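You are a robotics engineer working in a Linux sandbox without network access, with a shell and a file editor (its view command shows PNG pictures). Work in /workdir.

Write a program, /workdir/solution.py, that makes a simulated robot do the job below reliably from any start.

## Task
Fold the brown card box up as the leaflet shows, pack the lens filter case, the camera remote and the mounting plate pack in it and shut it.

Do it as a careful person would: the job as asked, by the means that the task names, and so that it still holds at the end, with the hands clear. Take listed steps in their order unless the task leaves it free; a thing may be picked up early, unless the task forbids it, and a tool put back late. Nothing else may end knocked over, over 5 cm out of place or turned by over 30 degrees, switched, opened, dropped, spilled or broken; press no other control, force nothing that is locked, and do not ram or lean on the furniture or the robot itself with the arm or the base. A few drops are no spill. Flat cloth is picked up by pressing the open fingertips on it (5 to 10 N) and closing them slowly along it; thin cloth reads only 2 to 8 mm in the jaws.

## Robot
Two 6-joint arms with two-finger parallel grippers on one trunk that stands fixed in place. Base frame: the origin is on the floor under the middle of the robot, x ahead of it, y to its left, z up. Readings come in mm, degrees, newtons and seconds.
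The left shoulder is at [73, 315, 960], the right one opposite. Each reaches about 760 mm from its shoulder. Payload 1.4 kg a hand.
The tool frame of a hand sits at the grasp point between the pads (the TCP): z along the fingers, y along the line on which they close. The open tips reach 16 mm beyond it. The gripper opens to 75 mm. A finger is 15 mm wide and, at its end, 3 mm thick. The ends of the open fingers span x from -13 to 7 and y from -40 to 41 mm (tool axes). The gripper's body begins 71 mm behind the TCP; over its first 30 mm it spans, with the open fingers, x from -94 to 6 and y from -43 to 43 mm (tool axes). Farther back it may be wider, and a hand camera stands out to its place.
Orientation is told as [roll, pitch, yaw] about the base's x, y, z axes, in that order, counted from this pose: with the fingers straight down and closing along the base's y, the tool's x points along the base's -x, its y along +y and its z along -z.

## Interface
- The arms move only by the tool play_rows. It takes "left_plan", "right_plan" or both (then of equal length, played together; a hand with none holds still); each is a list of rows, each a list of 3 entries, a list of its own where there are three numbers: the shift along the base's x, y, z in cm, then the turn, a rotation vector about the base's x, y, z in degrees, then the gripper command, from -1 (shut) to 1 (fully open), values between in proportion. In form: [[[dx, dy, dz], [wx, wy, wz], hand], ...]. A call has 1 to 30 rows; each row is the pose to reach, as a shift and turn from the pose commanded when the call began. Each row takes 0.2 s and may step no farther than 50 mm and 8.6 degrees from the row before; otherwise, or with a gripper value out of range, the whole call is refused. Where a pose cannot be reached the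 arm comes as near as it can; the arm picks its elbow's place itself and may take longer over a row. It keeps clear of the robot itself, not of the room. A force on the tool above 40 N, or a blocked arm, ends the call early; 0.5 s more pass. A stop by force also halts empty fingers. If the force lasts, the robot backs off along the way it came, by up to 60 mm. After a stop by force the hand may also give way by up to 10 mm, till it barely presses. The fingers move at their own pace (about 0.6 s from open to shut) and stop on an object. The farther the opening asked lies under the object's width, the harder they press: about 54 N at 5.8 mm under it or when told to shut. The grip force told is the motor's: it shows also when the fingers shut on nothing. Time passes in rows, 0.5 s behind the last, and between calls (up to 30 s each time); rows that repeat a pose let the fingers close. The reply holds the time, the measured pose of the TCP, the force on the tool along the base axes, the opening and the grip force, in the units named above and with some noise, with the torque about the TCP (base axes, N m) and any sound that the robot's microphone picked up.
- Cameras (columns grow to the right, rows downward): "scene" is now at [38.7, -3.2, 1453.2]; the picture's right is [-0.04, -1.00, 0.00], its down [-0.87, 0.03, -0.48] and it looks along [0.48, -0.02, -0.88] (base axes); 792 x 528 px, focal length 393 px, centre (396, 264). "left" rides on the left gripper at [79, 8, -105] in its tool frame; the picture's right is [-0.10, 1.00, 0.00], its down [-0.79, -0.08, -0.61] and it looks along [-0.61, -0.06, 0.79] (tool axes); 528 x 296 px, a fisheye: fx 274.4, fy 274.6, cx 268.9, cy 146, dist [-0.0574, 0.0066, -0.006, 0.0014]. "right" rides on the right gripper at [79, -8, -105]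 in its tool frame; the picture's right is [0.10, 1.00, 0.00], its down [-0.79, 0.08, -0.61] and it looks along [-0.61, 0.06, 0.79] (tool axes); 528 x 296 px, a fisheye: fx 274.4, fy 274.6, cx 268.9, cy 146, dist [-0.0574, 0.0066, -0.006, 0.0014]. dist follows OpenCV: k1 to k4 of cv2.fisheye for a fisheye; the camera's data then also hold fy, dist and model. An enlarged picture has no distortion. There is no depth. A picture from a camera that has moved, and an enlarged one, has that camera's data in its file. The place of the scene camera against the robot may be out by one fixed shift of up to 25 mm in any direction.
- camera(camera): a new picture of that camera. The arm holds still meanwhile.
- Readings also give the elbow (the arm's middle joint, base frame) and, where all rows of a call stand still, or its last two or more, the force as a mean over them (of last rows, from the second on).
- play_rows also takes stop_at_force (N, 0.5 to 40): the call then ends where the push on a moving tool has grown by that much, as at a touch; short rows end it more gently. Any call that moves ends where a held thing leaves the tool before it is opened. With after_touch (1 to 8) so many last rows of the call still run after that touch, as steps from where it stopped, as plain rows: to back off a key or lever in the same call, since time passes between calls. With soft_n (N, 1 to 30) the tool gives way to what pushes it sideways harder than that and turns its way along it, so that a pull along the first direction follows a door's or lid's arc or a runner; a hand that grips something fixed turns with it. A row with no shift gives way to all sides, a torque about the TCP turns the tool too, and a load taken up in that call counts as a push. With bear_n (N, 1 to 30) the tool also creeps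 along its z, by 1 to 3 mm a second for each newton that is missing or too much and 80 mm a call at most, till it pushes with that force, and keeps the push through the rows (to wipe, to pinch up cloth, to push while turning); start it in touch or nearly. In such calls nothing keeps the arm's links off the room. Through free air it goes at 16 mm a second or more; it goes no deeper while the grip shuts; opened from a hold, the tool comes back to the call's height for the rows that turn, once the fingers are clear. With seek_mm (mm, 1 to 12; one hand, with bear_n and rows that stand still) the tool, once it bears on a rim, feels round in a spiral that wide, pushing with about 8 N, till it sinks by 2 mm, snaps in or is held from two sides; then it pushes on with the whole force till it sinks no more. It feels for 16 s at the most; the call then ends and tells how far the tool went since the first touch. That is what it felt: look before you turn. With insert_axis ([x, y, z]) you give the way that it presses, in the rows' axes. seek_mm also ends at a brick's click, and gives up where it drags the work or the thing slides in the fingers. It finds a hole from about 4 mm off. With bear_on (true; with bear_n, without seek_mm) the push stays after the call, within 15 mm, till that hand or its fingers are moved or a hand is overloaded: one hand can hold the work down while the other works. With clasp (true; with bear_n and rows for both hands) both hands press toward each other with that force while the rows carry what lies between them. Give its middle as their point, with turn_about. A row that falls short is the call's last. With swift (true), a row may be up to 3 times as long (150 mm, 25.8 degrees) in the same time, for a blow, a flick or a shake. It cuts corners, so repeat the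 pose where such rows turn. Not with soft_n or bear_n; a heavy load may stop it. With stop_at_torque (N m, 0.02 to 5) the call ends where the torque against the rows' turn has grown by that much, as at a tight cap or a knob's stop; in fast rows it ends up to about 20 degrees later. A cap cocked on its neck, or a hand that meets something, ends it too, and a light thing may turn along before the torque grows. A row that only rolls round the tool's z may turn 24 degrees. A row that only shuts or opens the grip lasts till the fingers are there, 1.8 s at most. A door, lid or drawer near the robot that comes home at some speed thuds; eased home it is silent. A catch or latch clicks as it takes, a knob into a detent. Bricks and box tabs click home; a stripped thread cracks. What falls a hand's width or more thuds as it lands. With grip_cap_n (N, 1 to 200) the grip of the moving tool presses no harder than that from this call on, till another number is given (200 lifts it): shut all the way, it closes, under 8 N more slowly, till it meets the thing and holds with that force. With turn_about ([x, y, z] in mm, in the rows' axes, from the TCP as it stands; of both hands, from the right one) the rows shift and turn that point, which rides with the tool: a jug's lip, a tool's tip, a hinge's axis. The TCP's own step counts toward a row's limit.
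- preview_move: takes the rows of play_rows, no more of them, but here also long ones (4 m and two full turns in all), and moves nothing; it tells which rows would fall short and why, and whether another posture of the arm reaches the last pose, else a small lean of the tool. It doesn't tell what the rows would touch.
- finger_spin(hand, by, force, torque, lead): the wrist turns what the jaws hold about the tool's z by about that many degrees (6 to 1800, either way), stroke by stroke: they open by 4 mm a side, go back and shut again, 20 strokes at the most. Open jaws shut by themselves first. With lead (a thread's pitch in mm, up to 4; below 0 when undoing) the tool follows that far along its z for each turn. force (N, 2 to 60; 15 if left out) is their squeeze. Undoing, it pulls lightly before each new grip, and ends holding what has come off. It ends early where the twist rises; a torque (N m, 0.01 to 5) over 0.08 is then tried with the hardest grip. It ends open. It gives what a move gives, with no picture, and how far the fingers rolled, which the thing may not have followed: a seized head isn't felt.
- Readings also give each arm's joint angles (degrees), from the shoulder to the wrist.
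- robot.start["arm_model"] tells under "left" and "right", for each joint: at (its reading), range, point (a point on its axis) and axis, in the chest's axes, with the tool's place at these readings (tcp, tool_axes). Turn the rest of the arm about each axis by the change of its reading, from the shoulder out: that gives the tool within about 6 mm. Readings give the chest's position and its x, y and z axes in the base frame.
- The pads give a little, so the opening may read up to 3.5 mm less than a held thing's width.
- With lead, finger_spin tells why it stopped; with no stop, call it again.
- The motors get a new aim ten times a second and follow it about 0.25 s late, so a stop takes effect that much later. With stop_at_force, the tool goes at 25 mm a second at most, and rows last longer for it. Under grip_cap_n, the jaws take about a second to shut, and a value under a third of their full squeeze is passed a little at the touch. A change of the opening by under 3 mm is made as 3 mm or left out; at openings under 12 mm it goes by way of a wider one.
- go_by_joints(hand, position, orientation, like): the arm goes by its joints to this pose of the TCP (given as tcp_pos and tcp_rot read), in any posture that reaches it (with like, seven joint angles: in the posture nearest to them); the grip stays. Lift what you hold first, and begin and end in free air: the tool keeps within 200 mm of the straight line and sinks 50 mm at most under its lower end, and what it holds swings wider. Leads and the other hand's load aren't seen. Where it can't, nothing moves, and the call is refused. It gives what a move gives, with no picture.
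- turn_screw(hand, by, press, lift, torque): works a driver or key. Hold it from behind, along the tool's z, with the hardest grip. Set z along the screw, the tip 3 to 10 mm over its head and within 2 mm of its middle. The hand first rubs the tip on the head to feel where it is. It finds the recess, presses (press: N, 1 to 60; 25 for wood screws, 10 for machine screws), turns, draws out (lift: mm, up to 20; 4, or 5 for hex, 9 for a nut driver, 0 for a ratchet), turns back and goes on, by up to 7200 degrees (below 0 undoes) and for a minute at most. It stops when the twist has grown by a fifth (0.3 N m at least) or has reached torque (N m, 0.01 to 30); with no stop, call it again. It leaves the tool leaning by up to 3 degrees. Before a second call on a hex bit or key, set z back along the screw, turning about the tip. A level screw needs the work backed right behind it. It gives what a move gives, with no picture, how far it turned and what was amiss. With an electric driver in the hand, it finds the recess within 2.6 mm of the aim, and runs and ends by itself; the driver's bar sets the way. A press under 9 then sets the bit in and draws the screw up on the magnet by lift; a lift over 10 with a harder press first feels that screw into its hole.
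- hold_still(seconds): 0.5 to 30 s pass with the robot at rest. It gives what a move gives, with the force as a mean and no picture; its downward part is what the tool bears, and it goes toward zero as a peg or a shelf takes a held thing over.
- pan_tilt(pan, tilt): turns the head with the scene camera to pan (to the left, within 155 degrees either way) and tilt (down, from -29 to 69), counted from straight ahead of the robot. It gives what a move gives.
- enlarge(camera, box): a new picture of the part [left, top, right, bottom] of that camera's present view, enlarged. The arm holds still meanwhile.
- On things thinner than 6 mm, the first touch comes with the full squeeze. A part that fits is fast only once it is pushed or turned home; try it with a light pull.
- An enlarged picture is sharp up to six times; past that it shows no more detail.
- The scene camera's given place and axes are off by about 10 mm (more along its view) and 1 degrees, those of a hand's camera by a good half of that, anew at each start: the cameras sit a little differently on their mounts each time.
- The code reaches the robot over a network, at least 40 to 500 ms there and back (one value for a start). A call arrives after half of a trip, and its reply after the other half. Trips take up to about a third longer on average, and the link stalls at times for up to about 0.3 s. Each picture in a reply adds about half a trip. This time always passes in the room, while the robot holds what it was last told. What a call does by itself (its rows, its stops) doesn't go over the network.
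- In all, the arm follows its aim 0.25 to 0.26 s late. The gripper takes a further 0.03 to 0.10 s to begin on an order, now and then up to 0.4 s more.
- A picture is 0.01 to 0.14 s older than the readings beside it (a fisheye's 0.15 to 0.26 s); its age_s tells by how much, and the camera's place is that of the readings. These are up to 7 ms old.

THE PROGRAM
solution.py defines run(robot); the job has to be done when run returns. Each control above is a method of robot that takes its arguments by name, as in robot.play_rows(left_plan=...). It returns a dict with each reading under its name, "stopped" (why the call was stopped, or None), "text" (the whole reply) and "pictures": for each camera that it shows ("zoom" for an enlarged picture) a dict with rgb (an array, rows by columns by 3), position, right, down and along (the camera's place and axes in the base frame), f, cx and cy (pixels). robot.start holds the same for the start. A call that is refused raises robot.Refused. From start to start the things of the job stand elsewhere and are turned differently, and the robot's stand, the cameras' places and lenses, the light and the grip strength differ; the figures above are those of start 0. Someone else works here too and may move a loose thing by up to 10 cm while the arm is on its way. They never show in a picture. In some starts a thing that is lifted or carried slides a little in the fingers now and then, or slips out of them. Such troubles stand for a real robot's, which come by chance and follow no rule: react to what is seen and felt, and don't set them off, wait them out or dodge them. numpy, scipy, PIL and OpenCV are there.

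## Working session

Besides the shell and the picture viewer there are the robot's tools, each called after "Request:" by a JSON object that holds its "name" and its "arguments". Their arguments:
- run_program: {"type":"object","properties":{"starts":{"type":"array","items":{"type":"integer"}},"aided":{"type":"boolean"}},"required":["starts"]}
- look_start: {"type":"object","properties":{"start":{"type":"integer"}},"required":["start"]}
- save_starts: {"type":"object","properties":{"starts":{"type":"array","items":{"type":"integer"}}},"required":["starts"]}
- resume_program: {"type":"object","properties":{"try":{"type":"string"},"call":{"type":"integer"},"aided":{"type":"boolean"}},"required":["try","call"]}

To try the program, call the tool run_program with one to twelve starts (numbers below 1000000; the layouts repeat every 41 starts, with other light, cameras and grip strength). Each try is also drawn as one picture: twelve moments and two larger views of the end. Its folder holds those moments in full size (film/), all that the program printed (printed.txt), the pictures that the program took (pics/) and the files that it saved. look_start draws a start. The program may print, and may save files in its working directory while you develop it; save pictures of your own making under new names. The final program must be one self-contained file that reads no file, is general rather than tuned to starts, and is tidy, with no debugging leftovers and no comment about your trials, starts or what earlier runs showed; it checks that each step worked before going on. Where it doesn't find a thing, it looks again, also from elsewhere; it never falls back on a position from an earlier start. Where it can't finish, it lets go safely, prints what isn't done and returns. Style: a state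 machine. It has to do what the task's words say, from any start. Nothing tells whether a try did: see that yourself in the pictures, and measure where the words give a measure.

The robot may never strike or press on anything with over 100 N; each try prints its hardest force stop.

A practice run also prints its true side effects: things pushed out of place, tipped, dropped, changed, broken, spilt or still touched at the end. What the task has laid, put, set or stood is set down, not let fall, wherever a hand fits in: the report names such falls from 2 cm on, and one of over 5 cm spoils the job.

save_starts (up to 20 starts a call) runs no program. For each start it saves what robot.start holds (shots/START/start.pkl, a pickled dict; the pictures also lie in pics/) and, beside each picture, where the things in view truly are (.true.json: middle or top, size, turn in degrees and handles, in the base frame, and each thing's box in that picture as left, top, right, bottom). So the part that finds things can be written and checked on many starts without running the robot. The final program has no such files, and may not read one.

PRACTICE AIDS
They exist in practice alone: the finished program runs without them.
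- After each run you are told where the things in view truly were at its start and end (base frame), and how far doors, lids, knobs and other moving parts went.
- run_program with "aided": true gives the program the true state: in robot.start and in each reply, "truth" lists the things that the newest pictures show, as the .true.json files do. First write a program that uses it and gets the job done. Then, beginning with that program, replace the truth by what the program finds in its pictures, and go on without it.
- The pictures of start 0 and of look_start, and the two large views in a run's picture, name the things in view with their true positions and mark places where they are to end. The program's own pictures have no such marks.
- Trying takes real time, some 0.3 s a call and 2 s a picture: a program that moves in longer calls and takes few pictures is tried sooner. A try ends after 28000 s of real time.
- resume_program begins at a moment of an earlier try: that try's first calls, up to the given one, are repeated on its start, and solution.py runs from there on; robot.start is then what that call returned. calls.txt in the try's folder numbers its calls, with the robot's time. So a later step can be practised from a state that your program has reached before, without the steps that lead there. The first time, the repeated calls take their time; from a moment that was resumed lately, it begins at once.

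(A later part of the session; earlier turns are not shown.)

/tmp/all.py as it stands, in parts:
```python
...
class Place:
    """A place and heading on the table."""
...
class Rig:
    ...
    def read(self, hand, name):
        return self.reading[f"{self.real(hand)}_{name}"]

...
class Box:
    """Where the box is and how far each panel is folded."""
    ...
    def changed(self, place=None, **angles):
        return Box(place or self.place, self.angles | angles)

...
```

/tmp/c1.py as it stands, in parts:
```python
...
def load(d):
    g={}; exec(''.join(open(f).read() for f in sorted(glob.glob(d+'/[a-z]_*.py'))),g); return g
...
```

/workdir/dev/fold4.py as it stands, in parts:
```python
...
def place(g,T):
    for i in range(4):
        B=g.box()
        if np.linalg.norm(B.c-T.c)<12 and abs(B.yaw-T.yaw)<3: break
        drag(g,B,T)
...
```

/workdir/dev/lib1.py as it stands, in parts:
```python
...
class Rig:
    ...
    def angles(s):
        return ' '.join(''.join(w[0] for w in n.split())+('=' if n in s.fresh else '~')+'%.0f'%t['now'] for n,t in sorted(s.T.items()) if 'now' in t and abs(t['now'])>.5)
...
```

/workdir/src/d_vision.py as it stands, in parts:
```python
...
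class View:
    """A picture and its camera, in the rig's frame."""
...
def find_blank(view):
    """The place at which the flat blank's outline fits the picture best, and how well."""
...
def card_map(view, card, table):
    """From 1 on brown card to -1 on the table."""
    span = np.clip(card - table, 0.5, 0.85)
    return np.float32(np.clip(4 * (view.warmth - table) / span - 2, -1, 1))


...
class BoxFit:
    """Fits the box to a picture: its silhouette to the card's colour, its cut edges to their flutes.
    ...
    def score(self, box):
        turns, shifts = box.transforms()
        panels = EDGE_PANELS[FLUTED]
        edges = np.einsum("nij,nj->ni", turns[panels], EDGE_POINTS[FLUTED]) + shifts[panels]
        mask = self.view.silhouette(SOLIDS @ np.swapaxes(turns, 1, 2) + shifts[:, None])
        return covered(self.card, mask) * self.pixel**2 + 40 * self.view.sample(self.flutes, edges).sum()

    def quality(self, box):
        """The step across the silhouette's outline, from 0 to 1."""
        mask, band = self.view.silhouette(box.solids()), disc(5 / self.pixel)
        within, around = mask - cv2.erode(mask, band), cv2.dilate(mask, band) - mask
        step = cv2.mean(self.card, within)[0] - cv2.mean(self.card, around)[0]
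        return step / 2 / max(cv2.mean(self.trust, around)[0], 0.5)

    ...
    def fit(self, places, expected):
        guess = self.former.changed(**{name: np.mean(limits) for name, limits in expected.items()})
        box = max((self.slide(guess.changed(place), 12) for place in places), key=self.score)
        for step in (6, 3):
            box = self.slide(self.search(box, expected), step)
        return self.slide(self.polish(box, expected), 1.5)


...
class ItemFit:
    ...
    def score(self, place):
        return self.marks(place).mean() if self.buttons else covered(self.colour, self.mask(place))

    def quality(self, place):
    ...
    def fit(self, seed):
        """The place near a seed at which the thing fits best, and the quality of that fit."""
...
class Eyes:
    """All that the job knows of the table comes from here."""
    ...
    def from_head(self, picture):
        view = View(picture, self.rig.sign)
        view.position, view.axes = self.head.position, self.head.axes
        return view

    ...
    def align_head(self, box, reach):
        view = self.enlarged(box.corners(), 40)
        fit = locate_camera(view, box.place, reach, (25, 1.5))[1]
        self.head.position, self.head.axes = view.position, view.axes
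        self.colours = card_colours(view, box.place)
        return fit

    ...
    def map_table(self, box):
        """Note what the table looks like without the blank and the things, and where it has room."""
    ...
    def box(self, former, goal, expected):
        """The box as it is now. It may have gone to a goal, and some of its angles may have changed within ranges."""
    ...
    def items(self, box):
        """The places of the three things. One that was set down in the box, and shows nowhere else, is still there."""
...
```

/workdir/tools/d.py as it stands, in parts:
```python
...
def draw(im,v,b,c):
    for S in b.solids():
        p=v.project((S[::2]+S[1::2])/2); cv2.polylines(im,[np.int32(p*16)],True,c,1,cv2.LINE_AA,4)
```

View /workdir/view/a.png

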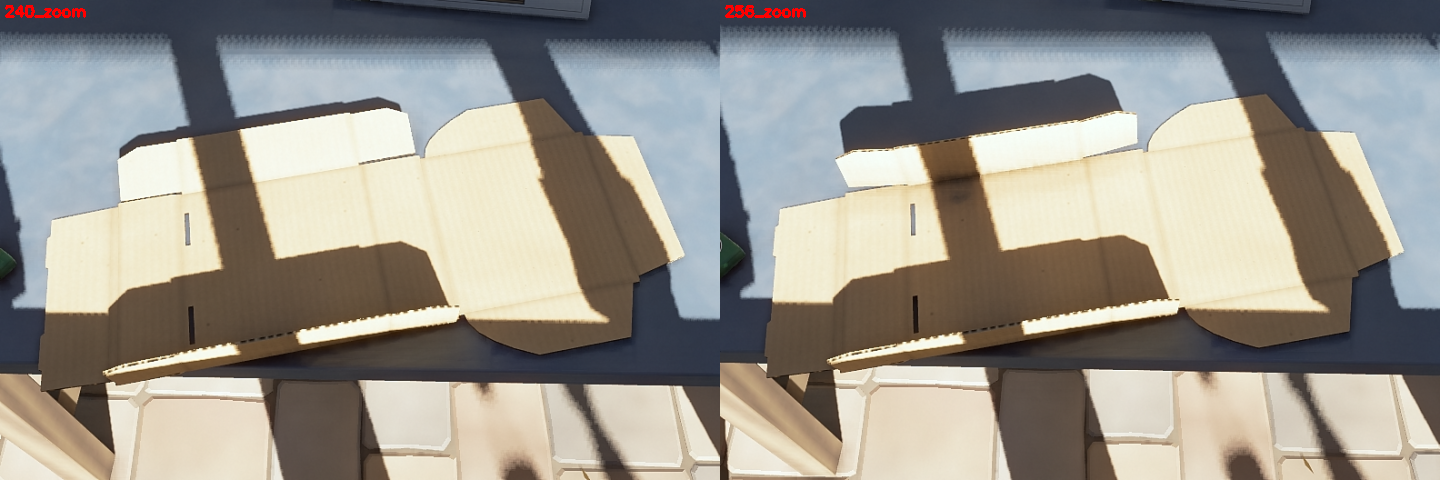

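```bash
cd /workdir && sed -n 1,440p src/d_vision.py
```

```text
# ---------------------------------------------------------------------------------------------
# Pictures
# ---------------------------------------------------------------------------------------------

CELL = 3.0
GROUND = grid(np.arange(120, 900, CELL), np.arange(-810, 810, CELL), [TABLE]).reshape(260, 540, 3)


def ground_cells(points):
    return (points[..., :2] - GROUND[0, 0, :2]) / CELL


def ground_mask(outlines, margin):
    mask = np.zeros(GROUND.shape[:2], np.uint8)
    for outline in outlines:
        cv2.fillConvexPoly(mask, cv2.convexHull(np.int32(np.round(ground_cells(outline)[:, ::-1]))), 1)
    return cv2.dilate(mask, disc(margin / CELL))


class View:
    """A picture and its camera, in the rig's frame."""

    def __init__(self, picture, sign):
        flip = vec(1, sign, 1)
        smooth = cv2.GaussianBlur(np.float32(picture["rgb"][:, ::sign]), (0, 0), 0.7)
        red, green, blue = np.moveaxis(np.log(smooth + 8), -1, 0)
        self.light, self.redness, self.greenness = (red + green + blue) / 3, red - green, green - (red + blue) / 2
        self.warmth = red - blue + np.log((285 - smooth[..., 2]) / (285 - smooth[..., 0])) / 2
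        self.size = vec(*red.shape[::-1])
        self.position = flip * picture["position"]
        self.axes = np.stack([sign * flip * picture["right"], flip * picture["down"], flip * picture["along"]], axis=1)
        self.focal = picture["f"]
        self.centre = vec(picture["cx"] if sign > 0 else self.size[0] - picture["cx"], picture["cy"]) - 0.5
        self.fisheye = picture.get("dist")

    def project(self, points):
        local = (points - self.position) @ self.axes
        flat, depth = local[..., :2], local[..., 2]
        if self.fisheye is None:
            return self.centre + self.focal * flat / np.maximum(depth, 1)[..., None]
        radius = length(flat) + 1e-9
        angle = np.minimum(np.arctan2(radius, depth), 1.5)
        bent = angle * np.polyval([*self.fisheye[::-1], 1], angle**2)
        return self.centre + self.focal * flat * (bent / radius)[..., None]

    def shows(self, points, shut_fingers=True):
        """Whether points lie in the picture and, for a hand's camera, clear of the fingers."""
        pixels = self.project(points)
        inside = ((pixels > 1) & (pixels < self.size - 2)).all(axis=-1)
        if self.fisheye is not None and shut_fingers:
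            across, down = np.moveaxis((pixels - self.centre) / self.focal, -1, 0)
            inside &= (np.hypot(across, down) < 0.98) & (abs(across) > np.minimum(down + 0.29, 0.65))
        return inside

    def sample(self, image, points):
        pixels = np.float32(self.project(points))
        rows = pixels.reshape(-1, pixels.shape[-2], 2)
        values = cv2.remap(image, rows, None, cv2.INTER_LINEAR, borderMode=cv2.BORDER_REPLICATE)
        return values.reshape(pixels.shape[:-1])

    def pixel_size(self, point):
        return length(point - self.position) / self.focal

    def silhouette(self, solids):
        """A mask of convex solids that are given by their corners."""
        mask = np.zeros(self.light.shape, np.uint8)
        for corners in np.int32(16 * self.project(solids)):
            cv2.fillConvexPoly(mask, cv2.convexHull(corners), 1, shift=4)
        return mask

    def from_ground(self, image):
        """A map of the table as this camera would see it."""
        corners = GROUND[[0, 0, -1, -1], [0, -1, -1, 0]]
        cells, pixels = np.float32(ground_cells(corners)[:, ::-1]), np.float32(self.project(corners))
        warp = cv2.getPerspectiveTransform(cells, pixels)
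        return cv2.warpPerspective(image, warp, self.light.shape[::-1], borderMode=cv2.BORDER_REPLICATE)


def disc(radius):
    return cv2.getStructuringElement(cv2.MORPH_ELLIPSE, (2 * round(radius) + 1,) * 2)


def covered(image, mask):
    return cv2.mean(image, mask)[0] * cv2.countNonZero(mask)


def best_place(score, place, step, turning):
    """The place near a given one that scores highest."""
    simplex = np.vstack([np.zeros(3), np.diag([step, step, turning])])
    result = optimize.minimize(lambda shift: -score(place.shifted(*shift)), simplex[0], method="Nelder-Mead",
                               options={"initial_simplex": simplex, "xatol": 0.15, "fatol": np.inf, "maxfev": 150})
    return place.shifted(*result.x)


# ---------------------------------------------------------------------------------------------
# The flat blank, and the cameras and arms measured against it
# ---------------------------------------------------------------------------------------------

def cut_edges(spacing):
    """Points along the blank's outline, the way outward from each, and the panel that each is on."""
    outlines = [np.array([(a, b, 0) for a, b in panel[3]], float) for panel in PANELS.values()]
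    rows = []
    for index, outline in enumerate(outlines):
        for start, end in zip(outline, np.roll(outline, -1, axis=0)):
            out = np.cross(unit(end - start), UP)
            out *= np.sign(out @ (start - outline.mean(axis=0)))
            count = round(length(end - start) / spacing)
            rows += [(start + (end - start) * (step + 0.5) / count, out, index) for step in range(count)]
    points, outs, panels = map(np.array, zip(*rows))
    free = np.min([outside(points + 7 * outs, outline) for outline in outlines], axis=0) > 0
    return points[free], outs[free], panels[free]


EDGE_POINTS, EDGE_OUTS, EDGE_PANELS = cut_edges(6)
FLUTED = (abs(EDGE_OUTS[:, 0]) > 0.6) & np.isin(EDGE_PANELS, [
    index for index, name in enumerate(PANELS) if name.startswith(("near", "far"))])


def find_table_edge(view, box):
    """The x at which the floor gives way to the table."""
    warmth = view.sample(view.warmth, GROUND)
    drop = np.clip(warmth[:-4] - warmth[4:], -0.1, 0.5) * (1 - ground_mask(box.solids(), 15)[2:-2])
    x = GROUND[2:-2, 0, 0]
    return x[np.argmax(drop[:, abs(GROUND[0, :, 1]) < 450].mean(axis=1) * (x < box.place.x - 50))]


def find_blank(view):
    """The place at which the flat blank's outline fits the picture best, and how well."""
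    warmth = view.sample(view.warmth, GROUND)
    places, scores = [], []
    for yaw in range(-75, 76, 3):
        kernel = np.zeros((281, 281), np.float32)
        for offset in (-14, -9, -4, 4, 9, 14):
            cells = np.int32(np.round((EDGE_POINTS + offset * EDGE_OUTS) @ turn(2, yaw).T / CELL)) + 140
            np.add.at(kernel, (cells[:, 0], cells[:, 1]), -np.sign(offset) / (3 * len(cells)))
        _, score, _, (column, row) = cv2.minMaxLoc(cv2.filter2D(warmth, -1, kernel))
        places.append(Place(*GROUND[row, column, :2], yaw))
        scores.append(score)
    return places[np.argmax(scores)], max(scores)


def card_colours(view, place):
    """The warmth of the card and of the table, taken on both sides of the flat blank's outline."""
    shown = view.shows(place.world(EDGE_POINTS))
    inside, beyond = (view.sample(view.warmth, place.world(EDGE_POINTS + offset * EDGE_OUTS))[shown]
                      for offset in (-10, 10))
    return np.percentile(inside, 60), np.percentile(beyond, 40)


def card_map(view, card, table):
    """From 1 on brown card to -1 on the table."""
    span = np.clip(card - table, 0.5, 0.85)
    return np.float32(np.clip(4 * (view.warmth - table) / span - 2, -1, 1))


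def match_outline(view, place, reach):
    """Points of the blank's outline, the way across it, how far that way the picture has it, and how clearly."""
    points, outs = place.world(EDGE_POINTS), EDGE_OUTS @ place.axes.T
    points[:, 2] += CARD * (((points - view.position) * outs).sum(-1) > 0)
    shown = view.shows(points)
    points, outs = points[shown], outs[shown]
    across = unit(np.cross(points - view.position, np.cross(outs, UP)))
    across *= np.sign((across * outs).sum(-1))[:, None]
    step = max(0.5, reach / 12)
    offsets = step * np.arange(-round(reach / step) - 4, round(reach / step) + 5)
    card = card_map(view, *card_colours(view, place))
    profiles = view.sample(card, points[:, None] + across[:, None] * offsets[:, None])
    drops = ndimage.correlate1d(profiles, vec(1, 1.5, 1.5, 1, 0, -1, -1.5, -1.5, -1) / 10, axis=1)[:, 3:-3]
    best = 1 + np.argmax(drops[:, 1:-1] - 0.2 * abs(offsets[4:-4]) / reach, axis=1)
    before, peak, after = (drops[np.arange(len(best)), best + k] for k in (-1, 0, 1))
    fraction = np.clip((after - before) / (2 * np.maximum(2 * peak - before - after, 1e-3)), -0.5, 0.5)
    return points, across, offsets[best + 3] + step * fraction, np.clip(2 * peak - 0.3, 0, 1)


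def locate_camera(view, place, reach, spread):
    """Move a view's camera so that it sees the flat blank where the picture shows it.

    Gives the covariance of the camera's shift and turn, and the share of the outline that fits.
    """
    position, axes = view.position, view.axes
    prior, change = np.diag(np.repeat(spread, 3) ** -2.0), np.zeros(6)
    for reach in np.geomspace(reach, 3, 8):
        if view.shows(place.world(EDGE_POINTS)).sum() < 20:
            return np.linalg.inv(prior), 0.0
        points, across, offsets, clarity = match_outline(view, place, reach)
        slopes = -np.hstack([across, np.radians(np.cross(points - view.position, across))])
        step = np.zeros(6)
        for _ in range(4):
            misses = offsets - slopes @ step
            weights = clarity / (1 + (misses / (reach / 4 + 0.3))**2)**2 / 1.5**2
            information = slopes.T @ (weights[:, None] * slopes) + prior
            step = np.linalg.solve(information, slopes.T @ (weights * offsets) - prior @ change)
        change += step
        view.position, view.axes = position + change[:3], rotation(change[3:]) @ axes
    return np.linalg.inv(information), np.mean((clarity > 0.3) & (abs(misses) < 1.5))


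class HandCamera:
    """Pictures of the flat blank from one hand. They show how its arm and its camera's mount are off."""

    SPREAD = np.concatenate([(1.5, 2, 2, 3, 3, 3), [1.5] * 6, [5] * 3, [0.6] * 3])
    MIDDLE = vec(0, 20, 90, 70, 0, 0)

    def __init__(self, hand, view, told):
        self.hand, self.lens = hand, view
        self.offset, self.mount = (view.position - told.position) @ told.axes, told.axes.T @ view.axes
        self.errors = np.zeros(len(self.SPREAD))
        self.views, self.poses, self.weights = [], [], []

    def viewpoints(self, box, count):
        """Poses above the blank that show much of its outline and differ widely in their joint angles."""
        low, high = (-150, -380, 75, 0, -30, -30), (130, 230, 110, 360, 30, 30)
        outline, poses, joints = box.place.world(EDGE_POINTS), [], []
        for a, b, z, yaw, tilt_x, tilt_y in np.random.default_rng(0).uniform(low, high, (2500, 6)):
            axes = rotation(vec(tilt_x, tilt_y, 0)) @ turn(2, yaw) @ FINGERS_DOWN
            tip = box.place.point(a, b, z)
            pose, body = aim(self.hand, tip, axes, 0), tip + HAND_BODY @ axes.T
            angles, margin = inverse_kinematics(self.hand, pose.position, axes)
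            free = (body > (230, -np.inf, TABLE + 90)).all() and body[:, 0].max() < box.place.x + 170
            if margin > 10 and tip[0] > 290 and free:
                self.lens.position, self.lens.axes = self.camera(pose, self.errors)
                if (self.lens.shows(outline) & (length(outline - self.lens.position) < 380)).sum() > 70:
                    poses.append(pose)
                    joints.append(angles * (2, 2, 1, 1, 1.5, 0.5))
        chosen, joints = [0], np.array(joints)
        while len(chosen) < min(count, len(poses)):
            chosen.append(np.argmax(length(joints[:, None] - joints[chosen]).min(axis=1)))
        return [poses[index] for index in sorted(chosen, key=lambda index: joints[index, 5])]

    def all_poses(self):
        return Pose(np.array([pose.position for pose in self.poses]), np.array([pose.axes for pose in self.poses]))

    def arm(self, errors):
        return Arm(self.hand, errors[:6] - errors[6:12] * self.MIDDLE / 100, 1 + errors[6:12] / 100)

    def camera(self, told, errors):
        tool = self.arm(errors).true(told)
        return tool.position + tool.axes @ (self.offset + errors[12:15]), tool.axes @ rotation(errors[15:]) @ self.mount

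    def locate(self, place, reach, spread):
        self.weights = []
        for view, position, axes in zip(self.views, *self.camera(self.all_poses(), self.errors)):
            view.position, view.axes = position, axes
            covariance, fit = locate_camera(view, place, reach, spread)
            covariance += np.diag(np.repeat((1, 0.2), 3) ** 2)
            self.weights.append((fit > 0.5) * np.linalg.inv(np.linalg.cholesky(covariance)))

    def misses(self, errors, place, other_place):
        """How far the cameras, carried from one place of the blank to another, lie from where the arm has them."""
        position, axes = self.camera(self.all_poses(), errors)
        seen = place.world(other_place.local(position)) - [view.position for view in self.views]
        turns = place.axes @ other_place.axes.T @ axes @ [view.axes.T for view in self.views]
        misses = np.hstack([seen, Rotation.from_matrix(turns).as_rotvec(degrees=True)])
        return np.concatenate([np.einsum("nij,nj->ni", self.weights, misses).ravel(), errors / self.SPREAD])


def calibrate_arms(cameras, first_place):
    """Fit the errors of both arms to their pictures, and give the blank's place that goes with them."""
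    place, values = first_place, np.zeros(3 + 2 * len(HandCamera.SPREAD))

    def misses(values):
        parts = [camera.misses(errors, place, first_place.shifted(*values[:3]))
                 for camera, errors in zip(cameras, np.split(values[3:], 2))]
        return np.concatenate(parts + [values[:3] / (15, 15, 1.5)])

    for reach, spread in ((45, (25, 4)), (24, (15, 4)), (10, (15, 4))):
        for camera in cameras:
            camera.locate(place, reach, spread)
        values = optimize.least_squares(misses, values, loss="cauchy", f_scale=2.5, max_nfev=25).x
        place = first_place.shifted(*values[:3])
        for camera, errors in zip(cameras, np.split(values[3:], 2)):
            camera.errors = errors
    return place


# ---------------------------------------------------------------------------------------------
# Finding the box and the things
# ---------------------------------------------------------------------------------------------

CHAINS = (("front", "top", "inner"), ("back", "lid", "flap"))


class BoxFit:
    """Fits the box to a picture: its silhouette to the card's colour, its cut edges to their flutes.

    Sharp steps of colour count double, as sunlit card throws a soft brown glow on the table.
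    Nothing counts where the background itself has the card's colour.
    """

    def __init__(self, view, colours, background, former):
        self.view, self.former = view, former
        self.pixel = view.pixel_size(former.place.origin)
        fine, coarse = (cv2.GaussianBlur(view.warmth, (0, 0), size / self.pixel) for size in (0.6, 8))
        card = (card_map(view, *colours) + 2 * np.clip((fine - coarse) / 0.12, -1, 1)) / 3
        self.trust = (1 - view.from_ground(background)) / 2
        self.card = self.trust * (card - 1 + self.trust) * (view.greenness > -0.15)
        corners = np.sqrt(np.maximum(cv2.cornerMinEigenVal(view.light, 3), 0))
        self.flutes = np.clip(cv2.GaussianBlur(corners, (0, 0), 1.0) / 0.04, 0, 1)

    def score(self, box):
        turns, shifts = box.transforms()
        panels = EDGE_PANELS[FLUTED]
        edges = np.einsum("nij,nj->ni", turns[panels], EDGE_POINTS[FLUTED]) + shifts[panels]
        mask = self.view.silhouette(SOLIDS @ np.swapaxes(turns, 1, 2) + shifts[:, None])
        return covered(self.card, mask) * self.pixel**2 + 40 * self.view.sample(self.flutes, edges).sum()

    def quality(self, box):
        """The step across the silhouette's outline, from 0 to 1."""
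        mask, band = self.view.silhouette(box.solids()), disc(5 / self.pixel)
        within, around = mask - cv2.erode(mask, band), cv2.dilate(mask, band) - mask
        step = cv2.mean(self.card, within)[0] - cv2.mean(self.card, around)[0]
        return step / 2 / max(cv2.mean(self.trust, around)[0], 0.5)

    def slide(self, box, step):
        return box.changed(best_place(lambda place: self.score(box.changed(place)), box.place, step, step / 3))

    def fold(self, box, ranges, doubt=0):
        """The best of all combinations of angles. Doubt is the price of leaving the former ones."""
        trials = [box.changed(**dict(zip(ranges, angles))) for angles in grid(*ranges.values())]
        change = abs(grid(*ranges.values()) - [self.former.angles[name] for name in ranges]).sum(axis=1)
        return trials[np.argmax([self.score(trial) for trial in trials] - doubt * np.log1p(change / 3))]

    def search(self, box, expected):
        """Try the expected ranges of angles: together for panels that hang on one another, then singly."""
        for chain in CHAINS:
            names = [name for name in chain if name in expected]
            if len(names) > 1:
                count = 20 if len(names) == 2 else 9
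                box = self.fold(box, {name: np.linspace(*expected[name], count) for name in names})
        for name, (low, high) in expected.items():
            box = self.fold(box, {name: np.arange(low, high + 1, 1.5)})
        return box

    def polish(self, box, expected):
        for name in list(PANELS)[1:]:
            low, high = expected.get(name, (0, max(self.former.angles[name] + 5, 96)))
            for reach, step in ((24, 2), (1.5, 0.5)):
                angles = np.unique(np.clip(box.angles[name] + np.arange(-reach, reach + step, step), low, high))
                box = self.fold(box, {name: angles}, 0 if name in expected else 60)
        return box

    def fit(self, places, expected):
        guess = self.former.changed(**{name: np.mean(limits) for name, limits in expected.items()})
        box = max((self.slide(guess.changed(place), 12) for place in places), key=self.score)
        for step in (6, 3):
            box = self.slide(self.search(box, expected), step)
        return self.slide(self.polish(box, expected), 1.5)


def ring(radius, count=12):
    return radius * turn(2, np.arange(count) * 360 / count)[..., 0]


class ItemFit:
    """Finds a thing in a picture: the case by its green, the pack by its red, the remote by its buttons."""

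    BUTTONS = np.array([(a, b, ITEM_HEIGHT) for a, b in ((0, 25.5), (-8.3, 2.5), (8.3, 2.5), (0, -15.5))])
    PROBES = BUTTONS[:, None] + vec(1.45, 1, 1, 1)[:, None, None] * np.vstack([ring(2.8), ring(6.4)])

    def __init__(self, view, name, box):
        self.view, self.name, self.buttons = view, name, name == "camera remote"
        self.tone = {"lens filter case": np.clip(np.minimum(view.greenness - 0.09, 0.04 - view.redness), -0.07, 0.3),
                     "mounting plate pack": np.clip(np.minimum(-view.greenness - 0.08, view.redness - 0.3), -0.07, 0.3),
                     "camera remote": view.redness}[name]
        self.hidden = view.silhouette(box.standing())
        self.colour = None

    def tune(self, seed):
        """Map the colour from -1 for a spot's surroundings to 1 for the spot. What the box may hide counts as 0."""
        within, around = (self.view.sample(self.tone, seed + np.vstack([ring(radius, 24) for radius in radii]))
                          for radii in ((10, 16, 22), (52, 60)))
        level = max(0, 0.7 * np.median(around) + 0.3 * np.percentile(within, 70))
        self.colour = np.float32(np.clip((self.tone - level) / 0.07, self.hidden - 1.0, 1))

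    def marks(self, *places):
        """How well the remote's buttons stand out, on opposite sides alike, from the colourless ring around each."""
        probes = np.array([place.world(self.PROBES) for place in places])
        red, dark = self.view.sample(self.tone, probes[:, :1]), -self.view.sample(self.view.light, probes[:, 1:])
        within, around = np.split(np.hstack([red, dark]), 2, axis=-1)
        tint = np.maximum(0, abs(self.view.sample(self.view.greenness, np.split(probes, 2, axis=-2)[1])) - 0.08)
        steps = np.maximum(0, np.tanh((within - around) / 0.4)) - 4 * tint
        return np.minimum(*np.split(steps, 2, axis=-1)).mean(axis=-1)

    def mask(self, place):
        return self.view.silhouette(item_corners(self.name, place)[None])

    def score(self, place):
        return self.marks(place).mean() if self.buttons else covered(self.colour, self.mask(place))

    def quality(self, place):
        if self.buttons:
            marks = self.marks(place)
            return min(marks.mean() - 0.12, 2 * marks.min())
        mask, pixel = self.mask(place), self.view.pixel_size(place.origin)
        around = cv2.dilate(mask, disc(10 / pixel)) - cv2.dilate(mask, disc(4 / pixel))
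        within, beyond = self.colour[mask > 0], self.colour[around > 0]
        if not beyond.size:
            return 0.0
        filled, spilt = (within > 0.45).sum() / max(np.count_nonzero(within), within.size / 2), (beyond > 0).mean()
        return filled - max(spilt, 4 * spilt - 0.6)

    def seeds(self, region):
        """Spots within a region of the ground map that have the thing's colour and about its size."""
        size, least, count = (5, 0.04, 24) if self.buttons else (18, 0.01, 4)
        top = self.view.sample(self.tone, GROUND + ITEM_HEIGHT * UP)
        blobs = cv2.GaussianBlur(top, (0, 0), size / CELL) - cv2.GaussianBlur(top, (0, 0), 2 * size / CELL)
        peaks = (blobs == cv2.dilate(blobs, disc(2 * size / CELL))) & (blobs > least) & (region > 0)
        peaks &= self.view.shows(GROUND, shut_fingers=False)
        return GROUND[peaks][np.argsort(-blobs[peaks])[:count]] + ITEM_HEIGHT * UP

    def fit(self, seed):
        """The place near a seed at which the thing fits best, and the quality of that fit."""
        if self.buttons:
            places = [Place(*(seed - turn(2, yaw) @ self.BUTTONS[0])[:2] + (x, y), yaw)
                      for x, y, yaw in grid((-2.5, 0, 2.5), (-2.5, 0, 2.5), range(0, 360, 6))]
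            scores = self.marks(*places).mean(axis=1)
        else:
            self.tune(seed)
            places = [best_place(self.score, Place(*seed[:2], yaw), 6, 10) for yaw in range(0, 180, 30)]
            scores = [self.score(place) for place in places]
        place = best_place(self.score, places[np.argmax(scores)], 2.5, 5)
        return place, self.quality(place)

    def find(self, region):
        """Places that may be the thing's, the likeliest first."""
        fits = sorted(map(self.fit, self.seeds(region)), key=lambda fit: -fit[1])
        return [place for place, quality in fits if quality > 0.34]


class Eyes:
    """All that the job knows of the table comes from here."""

    def __init__(self, rig):
        self.rig = rig
        self.head, self.cameras, self.last_seen = None, {}, {}
        self.colours, self.background, self.room, self.table_edge = None, None, None, None

    def picture(self, camera):
```

```bash
cd /workdir && cat tools/bench.py; cat tools/Q; cat tools/R | head -20; ls runs | sed 's/_start.*//' | sort -n | uniq -c | tail -25 | tr '\n' ' '
```

```text
import os; os.environ['OMP_NUM_THREADS']='1'; os.environ['OPENBLAS_NUM_THREADS']='1'
exec(open('/workdir/tools/d.py').read()); cv2.setNumThreads(1)
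# bench.py patchfile|- stride runs...
if sys.argv[1]!='-': exec(open(sys.argv[1]).read())
SH={'near':'n','far':'f','near front ear':'nf','far front ear':'ff','far back ear':'fb','near back ear':'nb','front':'c1','inner':'c3','near wing':'nw','far wing':'fw','flap':'fl','back':'c4','lid':'c5'}
def one(name):
    r=Run(name); e=r.eyes(); res=[]; Es=[x for x in r.D if x['tag']=='box']; last=None; prev=None
    for i,E in enumerate(Es):
        T=mk(E['true']); key=tuple(int(T.angles[n]//4) for n in SH)+(int(T.place.x//8),); prior=mk(prev['true'] if prev else E['prior']); prev=E
        if E['prior'][3]['front']>85>prior.angles['front']: prior=mk(E['prior'])
        if key==last or i%int(sys.argv[2]): continue
        last=key; e.enlarged=lambda *a: e.from_head(r.pic(E['n'])); Q=[]
        q0=BoxFit.quality; BoxFit.quality=lambda s,b:(Q.append(q0(s,b)),1)[1]
        try: b=e.box(prior,E['goal'] and Place(*E['goal']),E['expected'])
        except Stuck: b=prior
        BoxFit.quality=q0
        shut=T.angles['lid']>60
        err={k:b.angles[n]-T.angles[n] for n,k in SH.items() if not(k in('c3','nf','ff') and T.angles['front']>80) and not shut and k not in('c4','c5')}
        err['c45']=b.angles['back']+b.angles['lid']-T.angles['back']-T.angles['lid']
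        res.append((name,E['n'],T.place.local(b.place.origin)[:2],wrap(b.place.yaw-T.place.yaw),err,Q[0],{SH[n] for n in E['expected'] if n in SH}))
    return res
if __name__=='__main__':
    import multiprocessing as mp,time; t=time.time()
    names=[d[5:] for p in sys.argv[3:] for d in sorted(glob.glob('runs/'+p))]
    R=sum(mp.get_context('fork').Pool(2).map(one,names,1),[])
    P=np.array([np.r_[x[2],x[3]] for x in R]); print(len(R),'fits %.0fs'%(time.time()-t),'pose mean',P.mean(0).round(2),'sd',P.std(0).round(2).tolist(),'max',abs(P).max(0),'qmin %.2f'%min(x[5] for x in R))
    print(' '.join('%s %.1f/%.1f/%.0f'%(k,np.mean(v),np.std(v),abs(v).max()) for k in list(SH.values())+['c45'] for v in [np.array([x[4][k] for x in R if k in x[4] and (k in x[6] or k=='c45')])] if len(v)))
    print('BAD',' '.join('%s@%d:%s'%(x[0].split('start')[1],x[1],','.join('%s%+.0f'%kv for kv in x[4].items() if abs(kv[1])>6.5)) for x in R if max(map(abs,x[4].values()))>6.5))
#!/usr/bin/env python3
# Q [run number] [starts] : condensed logs
import sys,glob,re
runs=sorted(glob.glob('/workdir/runs/[0-9]*_start*'))
num=sys.argv[1] if len(sys.argv)>1 and sys.argv[1]!='-' else runs[-1].split('/')[-1][:3]
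for d in [r for r in runs if r.split('/')[-1].startswith(num)]:
    s=d.split('start')[-1]
    if sys.argv[2:] and s not in sys.argv[2:]: continue
    try: L=open(d+'/log.txt').read().split('\n')
    except: continue
    out=[]; seen=set()
    ab={'drag':'D','carry':'C','pry':'p','fold_over':'F','flatten':'fl','turn_ear':'','lift_front':'LF','roll_front':'RF','raise_back':'RB','shut_lid':'SH','press_lid':'PL','pick':'pk','put':'put','rake':'RAKE'}
    for l in L:
        w=l.split()
        if not w: continue
        if w[0]=='survey': out.append('S%s edge%s%s'%(w[2],w[w.index('edge')+1][:3],' MIRROR' if 'sign -1' in l else ''))
        elif w[0] in('left','right'):
            if int(w[1])<16: out.append('%s views %s'%(w[0],w[1]))
        elif w[0]=='true': pass
        elif w[0]=='!':
            t=' '.join(w[2:])
            if 'click, click' in t: continue
            t=re.sub(r'\(the readings.*|\(1 is at the shoulder\)|the force on the tool passed its limit at|hand|and 0.0 degrees|\(row \d+:','',t); t=re.sub(r'\s+',' ',t)
            k=re.sub(r'\d+','',t)
            if k not in seen: out.append('{%s %s}'%(w[1],t.replace('go ','')[:95]))
            seen.add(k)
        elif w[0]=='end': out.append('\n  '+re.sub(r' (nf|ff|fb|nb)=\d+','',re.sub(r'\s+',' ',l)))
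        elif w[0].isdigit() and len(w)>1 and w[1] in ab:
            t=ab[w[1]]
            if w[1] in('pick','put'): t+=':'+[x for x in w if x in('case','remote','pack')][0]+(w[-3] if w[1]=='put' and w[-3]=='30' else '')
            if 'False' in l: t+='@%s=FALSE'%w[0]
            if t: out.append(t)
        elif w[0].isdigit() and len(w)>1 and w[1] in('items','hover','zoom'):
            m=re.search(r'\((-?\d+),(-?\d+),.*true \((-?\d+),(-?\d+),.*z(-?\d+) tilt(\d+)',l)
            if m:
                x,y,X,Y,z,t=map(int,m.groups())
                if (x-X)**2+(y-Y)**2>64 or t>3:
                    k=(w[2],x//5,y//5,X//5,Y//5)
                    if k not in seen: out.append('<'+' '.join(w)+'>')
                    seen.add(k)
            elif 'None' in l: out.append('<'+' '.join(w)+'>')
        elif w[0].isdigit() and len(w)>1 and w[1].startswith('('):
            a,_,t=l.partition('| true'); est=dict(x.split('=') for x in a.split() if '=' in x)
            bad=[x for x in t.split() if ':' in x and x.split(':')[0] in est and abs(int(x.split(':')[1])-int(est[x.split(':')[0]]))>5]
            m=re.search(r'POS \[\s*(\S+)\s+(\S+?)\s*\] (\S+)',t)
            if m and (abs(float(m[1]))>4 or abs(float(m[2]))>4 or abs(float(m[3]))>1.5): bad.append(m[0])
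            if 'tilt' in t: bad.append(t[t.index('tilt'):])
            q=[x for x in a.split() if x.startswith('q')]
            if est or bad or q: out.append(','.join(['%s=%s'%kv for kv in est.items()]+q)+('(TRUE@%s %s)'%(w[0],' '.join(bad)) if bad else ''))
        else: out.append('\n  '+l[:160])
    print('##',s,' '.join(out))
#!/bin/bash
# log of the newest run, last call, montage of its own zooms
cd /workdir; tools/L $1; d=$(ls -d runs/* | tail -1); tail -1 $d/calls.txt; date
      4 077       1 078       1 079      10 080      12 083       1 084       1 085       1 086       1 087       1 088       1 089       1 090       1 091       1 092       1 093      12 094       1 095       1 096       1 097       1 098      12 099      12 100      12 101      12 102      12 103 
```

```bash
cd /workdir && sed -n 440,584p src/d_vision.py; cat tools/d.py; cat tools/resume.py | head -40
```

```text
    def picture(self, camera):
        real = camera if camera == "scene" else self.rig.real(camera)
        return self.rig.call("camera", camera=real)["pictures"][real]

    def from_head(self, picture):
        view = View(picture, self.rig.sign)
        view.position, view.axes = self.head.position, self.head.axes
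        return view

    def from_hand(self, hand):
        view, camera = View(self.picture(hand), self.rig.sign), self.cameras[hand]
        view.position, view.axes = camera.camera(self.rig.told(hand), camera.errors)
        return view

    def enlarged(self, points, margin):
        pixels, size = self.head.project(points) + 0.5, self.head.size
        if self.rig.sign < 0:
            pixels[:, 0] = size[0] - pixels[:, 0]
        needed = np.ptp(pixels, axis=0) + 2 * margin / self.head.pixel_size(points.mean(axis=0))
        half = size * np.clip((needed / size).max(), 1 / 6, 1) / 2
        middle = np.clip((pixels.min(axis=0) + pixels.max(axis=0)) / 2, half, size - half)
        box = [round(value) for value in (*(middle - half), *(middle + half))]
        return self.from_head(self.rig.call("enlarge", camera="scene", box=box)["pictures"]["zoom"])

    def blank(self):
        """Find the flat blank, and mirror the rig if its front wall points to the right."""
        for pan, tilt in ((0, 55), (0, 62), (15, 48), (-15, 48)):
            self.rig.call("pan_tilt", pan=pan, tilt=tilt)
            picture = self.picture("scene")
            places, scores = zip(*(find_blank(View(picture, sign * self.rig.sign)) for sign in (1, -1)))
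            if scores[1] > scores[0]:
                self.rig.mirror()
            self.head, box = View(picture, self.rig.sign), Box(places[np.argmax(scores)])
            if self.align_head(box, 24) > 0.5:
                return box
        raise Stuck("the flat blank is not to be seen")

    def align_head(self, box, reach):
        view = self.enlarged(box.corners(), 40)
        fit = locate_camera(view, box.place, reach, (25, 1.5))[1]
        self.head.position, self.head.axes = view.position, view.axes
        self.colours = card_colours(view, box.place)
        return fit

    def survey(self):
        """Find the blank, and measure the arms and all cameras against it while it lies still."""
        for _ in range(3):
            box = self.blank()
            for hand in HANDS:
                lens = View(self.picture(hand), self.rig.sign)
                camera = self.cameras[hand] = HandCamera(hand, lens, self.rig.told(hand))
                self.rig.move(**{hand: [jaws(0)]})
                for pose in camera.viewpoints(box, 18):
                    self.rig.travel(hand, pose)
                    self.rig.wait(0.5)
                    camera.views.append(View(self.picture(hand), self.rig.sign))
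                    camera.poses.append(self.rig.told(hand))
                self.rig.park()
            former = self.head.project(box.corners())
            if self.align_head(box, 8) < 0.5 or length(self.head.project(box.corners()) - former).max() > 1.5:
                continue
            place = calibrate_arms(self.cameras.values(), box.place)
            if min(np.any(camera.weights, axis=(1, 2)).sum() for camera in self.cameras.values()) >= 8:
                self.rig.arms = {hand: camera.arm(camera.errors) for hand, camera in self.cameras.items()}
                self.head.position = place.world(box.place.local(self.head.position))
                self.head.axes = place.axes @ box.place.axes.T @ self.head.axes
                self.map_table(Box(place))
                return Box(place)
        raise Stuck("the arms cannot be measured against the blank")

    def map_table(self, box):
        """Note what the table looks like without the blank and the things, and where it has room."""
        view = self.from_head(self.picture("scene"))
        self.table_edge = find_table_edge(view, box)
        items = [item_corners(name, item) for name, item in self.items(box).items()]
        taken, beyond_edge = ground_mask([*box.solids(), *items], 20) > 0, GROUND[..., 0] < self.table_edge + 6
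        card = cv2.dilate(view.sample(card_map(view, *self.colours), GROUND), disc(1))
        self.background = np.float32(np.where(beyond_edge, 1, np.where(taken, -1, card)))
        warmth = view.sample(view.warmth, GROUND)
        table = ~taken & ~beyond_edge & (GROUND[..., 0] < box.place.x + 150) & (abs(GROUND[..., 1]) < 450)
        strange = (warmth > np.percentile(warmth[table], 90) + 0.12) | (view.sample(view.greenness, GROUND) > 0.1)
        strange = cv2.morphologyEx(np.uint8(strange & ~taken | beyond_edge), cv2.MORPH_OPEN, disc(2))
        parts = ndimage.label(cv2.morphologyEx(1 - strange, cv2.MORPH_OPEN, disc(8)))[0]
        self.room = CELL * ndimage.distance_transform_edt(parts == np.argmax(np.bincount(parts[table])[1:]) + 1)

    def room_at(self, points):
        """How far points lie from the table's edges and from whatever stands on it for good."""
        return ndimage.map_coordinates(self.room, np.moveaxis(ground_cells(points), -1, 0), order=1)

    def box(self, former, goal, expected):
        """The box as it is now. It may have gone to a goal, and some of its angles may have changed within ranges."""
        places = [former.place] + ([goal] if goal else [])
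        for margin in (35, 150, 300):
            limits = [former.changed(place, **{name: ends[end] for name, ends in expected.items()})
                      for place in places for end in (0, 1)]
            view = self.enlarged(np.concatenate([box.corners() for box in limits]), margin)
            fit = BoxFit(view, self.colours, self.background, former)
            box = fit.fit(places, expected)
            if fit.quality(box) > 0.5 and view.shows(box.corners()).all():
                return box
            places = places + [box.place]
        raise Stuck("the box is not to be seen as expected")

    def table_views(self, hands):
        """Ever closer views of the whole table, the last ones from the hands."""
        yield self.from_head(self.picture("scene"))
        for y in (300, -300):
            yield self.enlarged(grid((200, 800), (y - 340, y + 340), [TABLE]), 0)
        for hand, side in zip(hands, (1, -1)):
            for y, yaw in ((330, -80), (430, 0), (330, 70), (120, -90)):
                tip = vec(400, side * y, TABLE + 235)
                self.rig.travel(hand, aim(hand, tip, tilted_into_reach(hand, tip, turn(2, side * yaw) @ FINGERS_DOWN)))
                self.rig.move(**{hand: [jaws(0)]}, rest=2)
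                view = self.from_hand(hand)
                self.rig.park()
                yield view

    def search(self, name, box, hands):
        """Look for a thing all over the table. What the head finds has to bear a close look."""
        region = np.uint8((GROUND[..., 0] > self.table_edge) & (abs(GROUND[..., 1]) < 680))
        for view in self.table_views(hands):
            for place in ItemFit(view, name, box).find(region):
                found = self.item(name, place, box) if view.fisheye is None else place
                if found:
                    return found
        return None

    def items(self, box):
        """The places of the three things. One that was set down in the box, and shows nowhere else, is still there."""
        for name in ITEMS:
            former = self.last_seen.get(name)
            place = former and self.item(name, former, box)
            if former and box.contains(former):
                place = place or self.search(name, box, ()) or former
            place = place or self.search(name, box, HANDS)
            if not place:
                raise Stuck(f"the {name} is not to be seen")
            self.last_seen[name] = place
        return dict(self.last_seen)

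    def item(self, name, near, box, hand=None):
        """A close look from the head or a hand for a thing near a place. None if it is not there."""
        corners = item_corners(name, near)
        view = self.from_hand(hand) if hand else self.enlarged(corners, 40)
        return next(iter(ItemFit(view, name, box).find(ground_mask([corners], 20))), None)
import sys,glob,json,pickle,re,os
exec(''.join(open(f).read() for f in sorted(glob.glob('/workdir/src/[a-z]_*.py'))))
np.set_printoptions(precision=1,suppress=True,linewidth=200)
class Run:
    def __init__(s,name):
        s.d='/workdir/runs/'+name; s.D=pickle.load(open(s.d+'/data.pkl','rb')); s.S=[e for e in s.D if e['tag']=='survey'][-1]; s.sign=s.S['sign']
        calls=[l.split() for l in open(s.d+'/calls.txt') if l[0].isdigit()]; s.calls={int(c[0]):c[3] for c in calls}
        pics=sorted([f for f in glob.glob(s.d+'/pics/*.png') if not os.path.basename(f).startswith('000')],key=lambda f:int(os.path.basename(f).split('_')[0]))
        ns=[n for n,c in s.calls.items() if c in('camera','enlarge')]; s.pics=dict(zip(ns[::-1],pics[::-1])); s.ok=len(ns)==len(pics)
    def pic(s,n):
        f=s.pics[n]; j=json.load(open(f[:-3]+'json')); j['rgb']=cv2.imread(f)[...,::-1]
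        for k in('position','right','down','along'): j[k]=np.array(j[k])
        return j
    def eyes(s):
        class R: sign=s.sign
        e=Eyes(R); n=min(k for k,f in s.pics.items() if 'scene' in f and k>100); e.head=View(s.pic(n),s.sign); e.head.position,e.head.axes=s.S['head'][:2]
        e.colours=s.S['colours']; e.background=np.float32(s.S['background']); e.table_edge=s.S['edge']; e.room=cv2.imread(s.d+'/room.png',0)[::-1,::-1]/3.; return e
def mk(t): return Box(Place(*t[:3]),t[3])
def draw(im,v,b,c):
    for S in b.solids():
        p=v.project((S[::2]+S[1::2])/2); cv2.polylines(im,[np.int32(p*16)],True,c,1,cv2.LINE_AA,4)
#!/usr/bin/env python3
# resume.py run call state [extra files] : build a solution.py that goes on from a moment of a try
import sys,pickle,zlib,base64,subprocess,cv2,numpy as np
d,n,state=sys.argv[1],int(sys.argv[2]),sys.argv[3]
D=pickle.load(open(f'/workdir/runs/{d}/data.pkl','rb'))
S=[e for e in D if e['tag']=='survey'][-1]; B=[e for e in D if e['tag']=='box' and e['n']<=n]
room=cv2.imread(f'/workdir/runs/{d}/room.png',0)[::-1,::-1]
st=dict(S,room=np.ascontiguousarray(room),background=np.int8(np.round(S['background'].astype(float)*20)),now=B[-1]['now'] if B else S['box'],truth0=S['truth'],truth=B[-1]['truth'] if B else S['truth']); st.pop('told')
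open('/workdir/dev/_resume.py','w').write('''
import zlib,base64
ST=pickle.loads(zlib.decompress(base64.b64decode(%r)))
def restore(robot):
    job=Job(robot); rig,eyes=job.rig,job.eyes; RIG[0]=rig; NCALL[0]=%d
    if ST['sign']<0: rig.mirror()
    eyes.head=View(eyes.picture('scene'),rig.sign); eyes.head.position,eyes.head.axes=ST['head'][:2]
    for h in HANDS:
        c=eyes.cameras[h]=HandCamera(h,View(eyes.picture(h),rig.sign),rig.told(h)); c.errors=ST['errors'][h]; rig.arms[h]=c.arm(c.errors)
    eyes.colours,eyes.table_edge=ST['colours'],ST['edge']; eyes.background=np.float32(ST['background'])/20; eyes.room=ST['room']/3.0
    job.box=Box(Place(*ST['now'][:3]),ST['now'][3]); job.places=work_places(eyes.table_edge); job.state=%r
    if 'truth' in robot.start and 'box' in ST['truth0']:
        now=dict(TRUTH); TRUTH.update(ST['truth0']); OFF[0]=(true_box(rig).place,Place(*ST['box'][:3])); TRUTH.update(ST['truth']); TRUTH.update(now)
    DATA.append(dict(ST,told=None,truth=ST['truth0'],background=np.float16(eyes.background))); cv2.imwrite('room.png',ST['room'][::-1,::-1])
    return job
def _run(robot):
    job=restore(robot)
    (experiment if 'experiment' in globals() else Job.run)(job)
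'''%(base64.b64encode(zlib.compress(pickle.dumps(st))).decode(),n,state))
subprocess.run(['/workdir/tools/mk','dev/check.py','dev/_resume.py',*sys.argv[4:]])
```

```bash
cd /workdir && cat > tools/plain.py <<'E'
exec(open('/workdir/tools/d.py').read())
class Plain:
    """Offline replay of a plain (log-less) try."""
    def __init__(s,name):
        s.d='/workdir/runs/'+name
        s.files={int(os.path.basename(f).split('_')[0]):f for f in glob.glob(s.d+'/pics/*.png') if not os.path.basename(f).startswith('000')}
        class R: sign=1
        e=s.e=Eyes(R); e.head=View(s.pic(4),1); place,_=find_blank(e.head); s.box=Box(place)
        z=sorted(n for n,f in s.files.items() if 'zoom' in f)
        for n,reach in ((z[0],24),(z[1],8)):
            e.enlarged=lambda *a: e.from_head(s.pic(n)); e.align_head(s.box,reach)
        e.picture=lambda c: s.pic(z[1]+1); e.items=lambda b:{}
        e.map_table(s.box)
    def pic(s,n):
        f=s.files[n]; j=json.load(open(f[:-3]+'json')); j['rgb']=cv2.imread(f)[...,::-1]
        for k in('position','right','down','along'): j[k]=np.array(j[k])
        return j
    def view(s,n): return s.e.from_head(s.pic(n))
E
cat > /tmp/r1.py <<'E'
exec(open('/workdir/tools/plain.py').read())
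r=Plain('103_start122'); e=r.e
print(r.box.place.x,r.box.place.y,r.box.place.yaw,e.colours,e.table_edge)
def show(b): return '(%.0f %.0f %.1f) '%(b.place.x,b.place.y,b.place.yaw)+' '.join('%s=%.0f'%(k,v) for k,v in b.angles.items() if v>2)
prev=Box(Place(410,140,10),dict(near=80,far=0))
f=BoxFit(r.view(240),e.colours,e.background,prev); prev=f.fit([prev.place],dict(far=(0,45))); print(240,show(prev),f.quality(prev))
for n in (256,274,292,330,349,368,385):
    v=r.view(n); f=BoxFit(v,e.colours,e.background,prev); b=f.fit([prev.place],dict(near=(55,95),far=(0,100))); print(n,show(b),'q%.2f'%f.quality(b))
    if n==256:
        print([(a,round(f.score(b.changed(far=a)))) for a in range(0,101,5)])
        im=np.ascontiguousarray(r.pic(n)['rgb'][...,::-1]); draw(im,v,b,(0,0,255)); draw(im,v,b.changed(far=80),(0,255,0))
        c=cv2.cvtColor(np.uint8(127+127*np.clip(f.card,-1,1)),cv2.COLOR_GRAY2BGR); fl=cv2.cvtColor(np.uint8(255*f.flutes),cv2.COLOR_GRAY2BGR)
        w=cv2.cvtColor(np.uint8(127+127*card_map(v,*e.colours)),cv2.COLOR_GRAY2BGR)
        cv2.imwrite('view/a.png',np.vstack([np.hstack([im,c]),np.hstack([w,fl])]))
E
python3 /tmp/r1.py
```

```text
531.0 27.0 12.0 (np.float32(0.47381544), np.float32(-0.2854602)) 312.0
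240 (425 121 10.6) near=81 far=21 0.5949339186313158
256 (419 122 10.9) near=86 q0.57
[(0, 46742), (5, 45974), (10, 45600), (15, 45318), (20, 45085), (25, 44871), (30, 44723), (35, 44649), (40, 44634), (45, 44690), (50, 44836), (55, 45076), (60, 45400), (65, 45754), (70, 46056), (75, 46802), (80, 46332), (85, 44701), (90, 44838), (95, 45072), (100, 45149)]
274 (421 123 10.5) near=86 far wing=2 q0.57
292 (424 124 10.1) near=86 q0.56
330 (428 126 9.4) near=86 far back ear=5 q0.56
349 (431 127 9.2) near=86 far back ear=5 q0.55
368 (434 126 8.7) near=86 far back ear=6 q0.56
385 (438 122 9.2) front=2 near=83 far=80 q0.63
```

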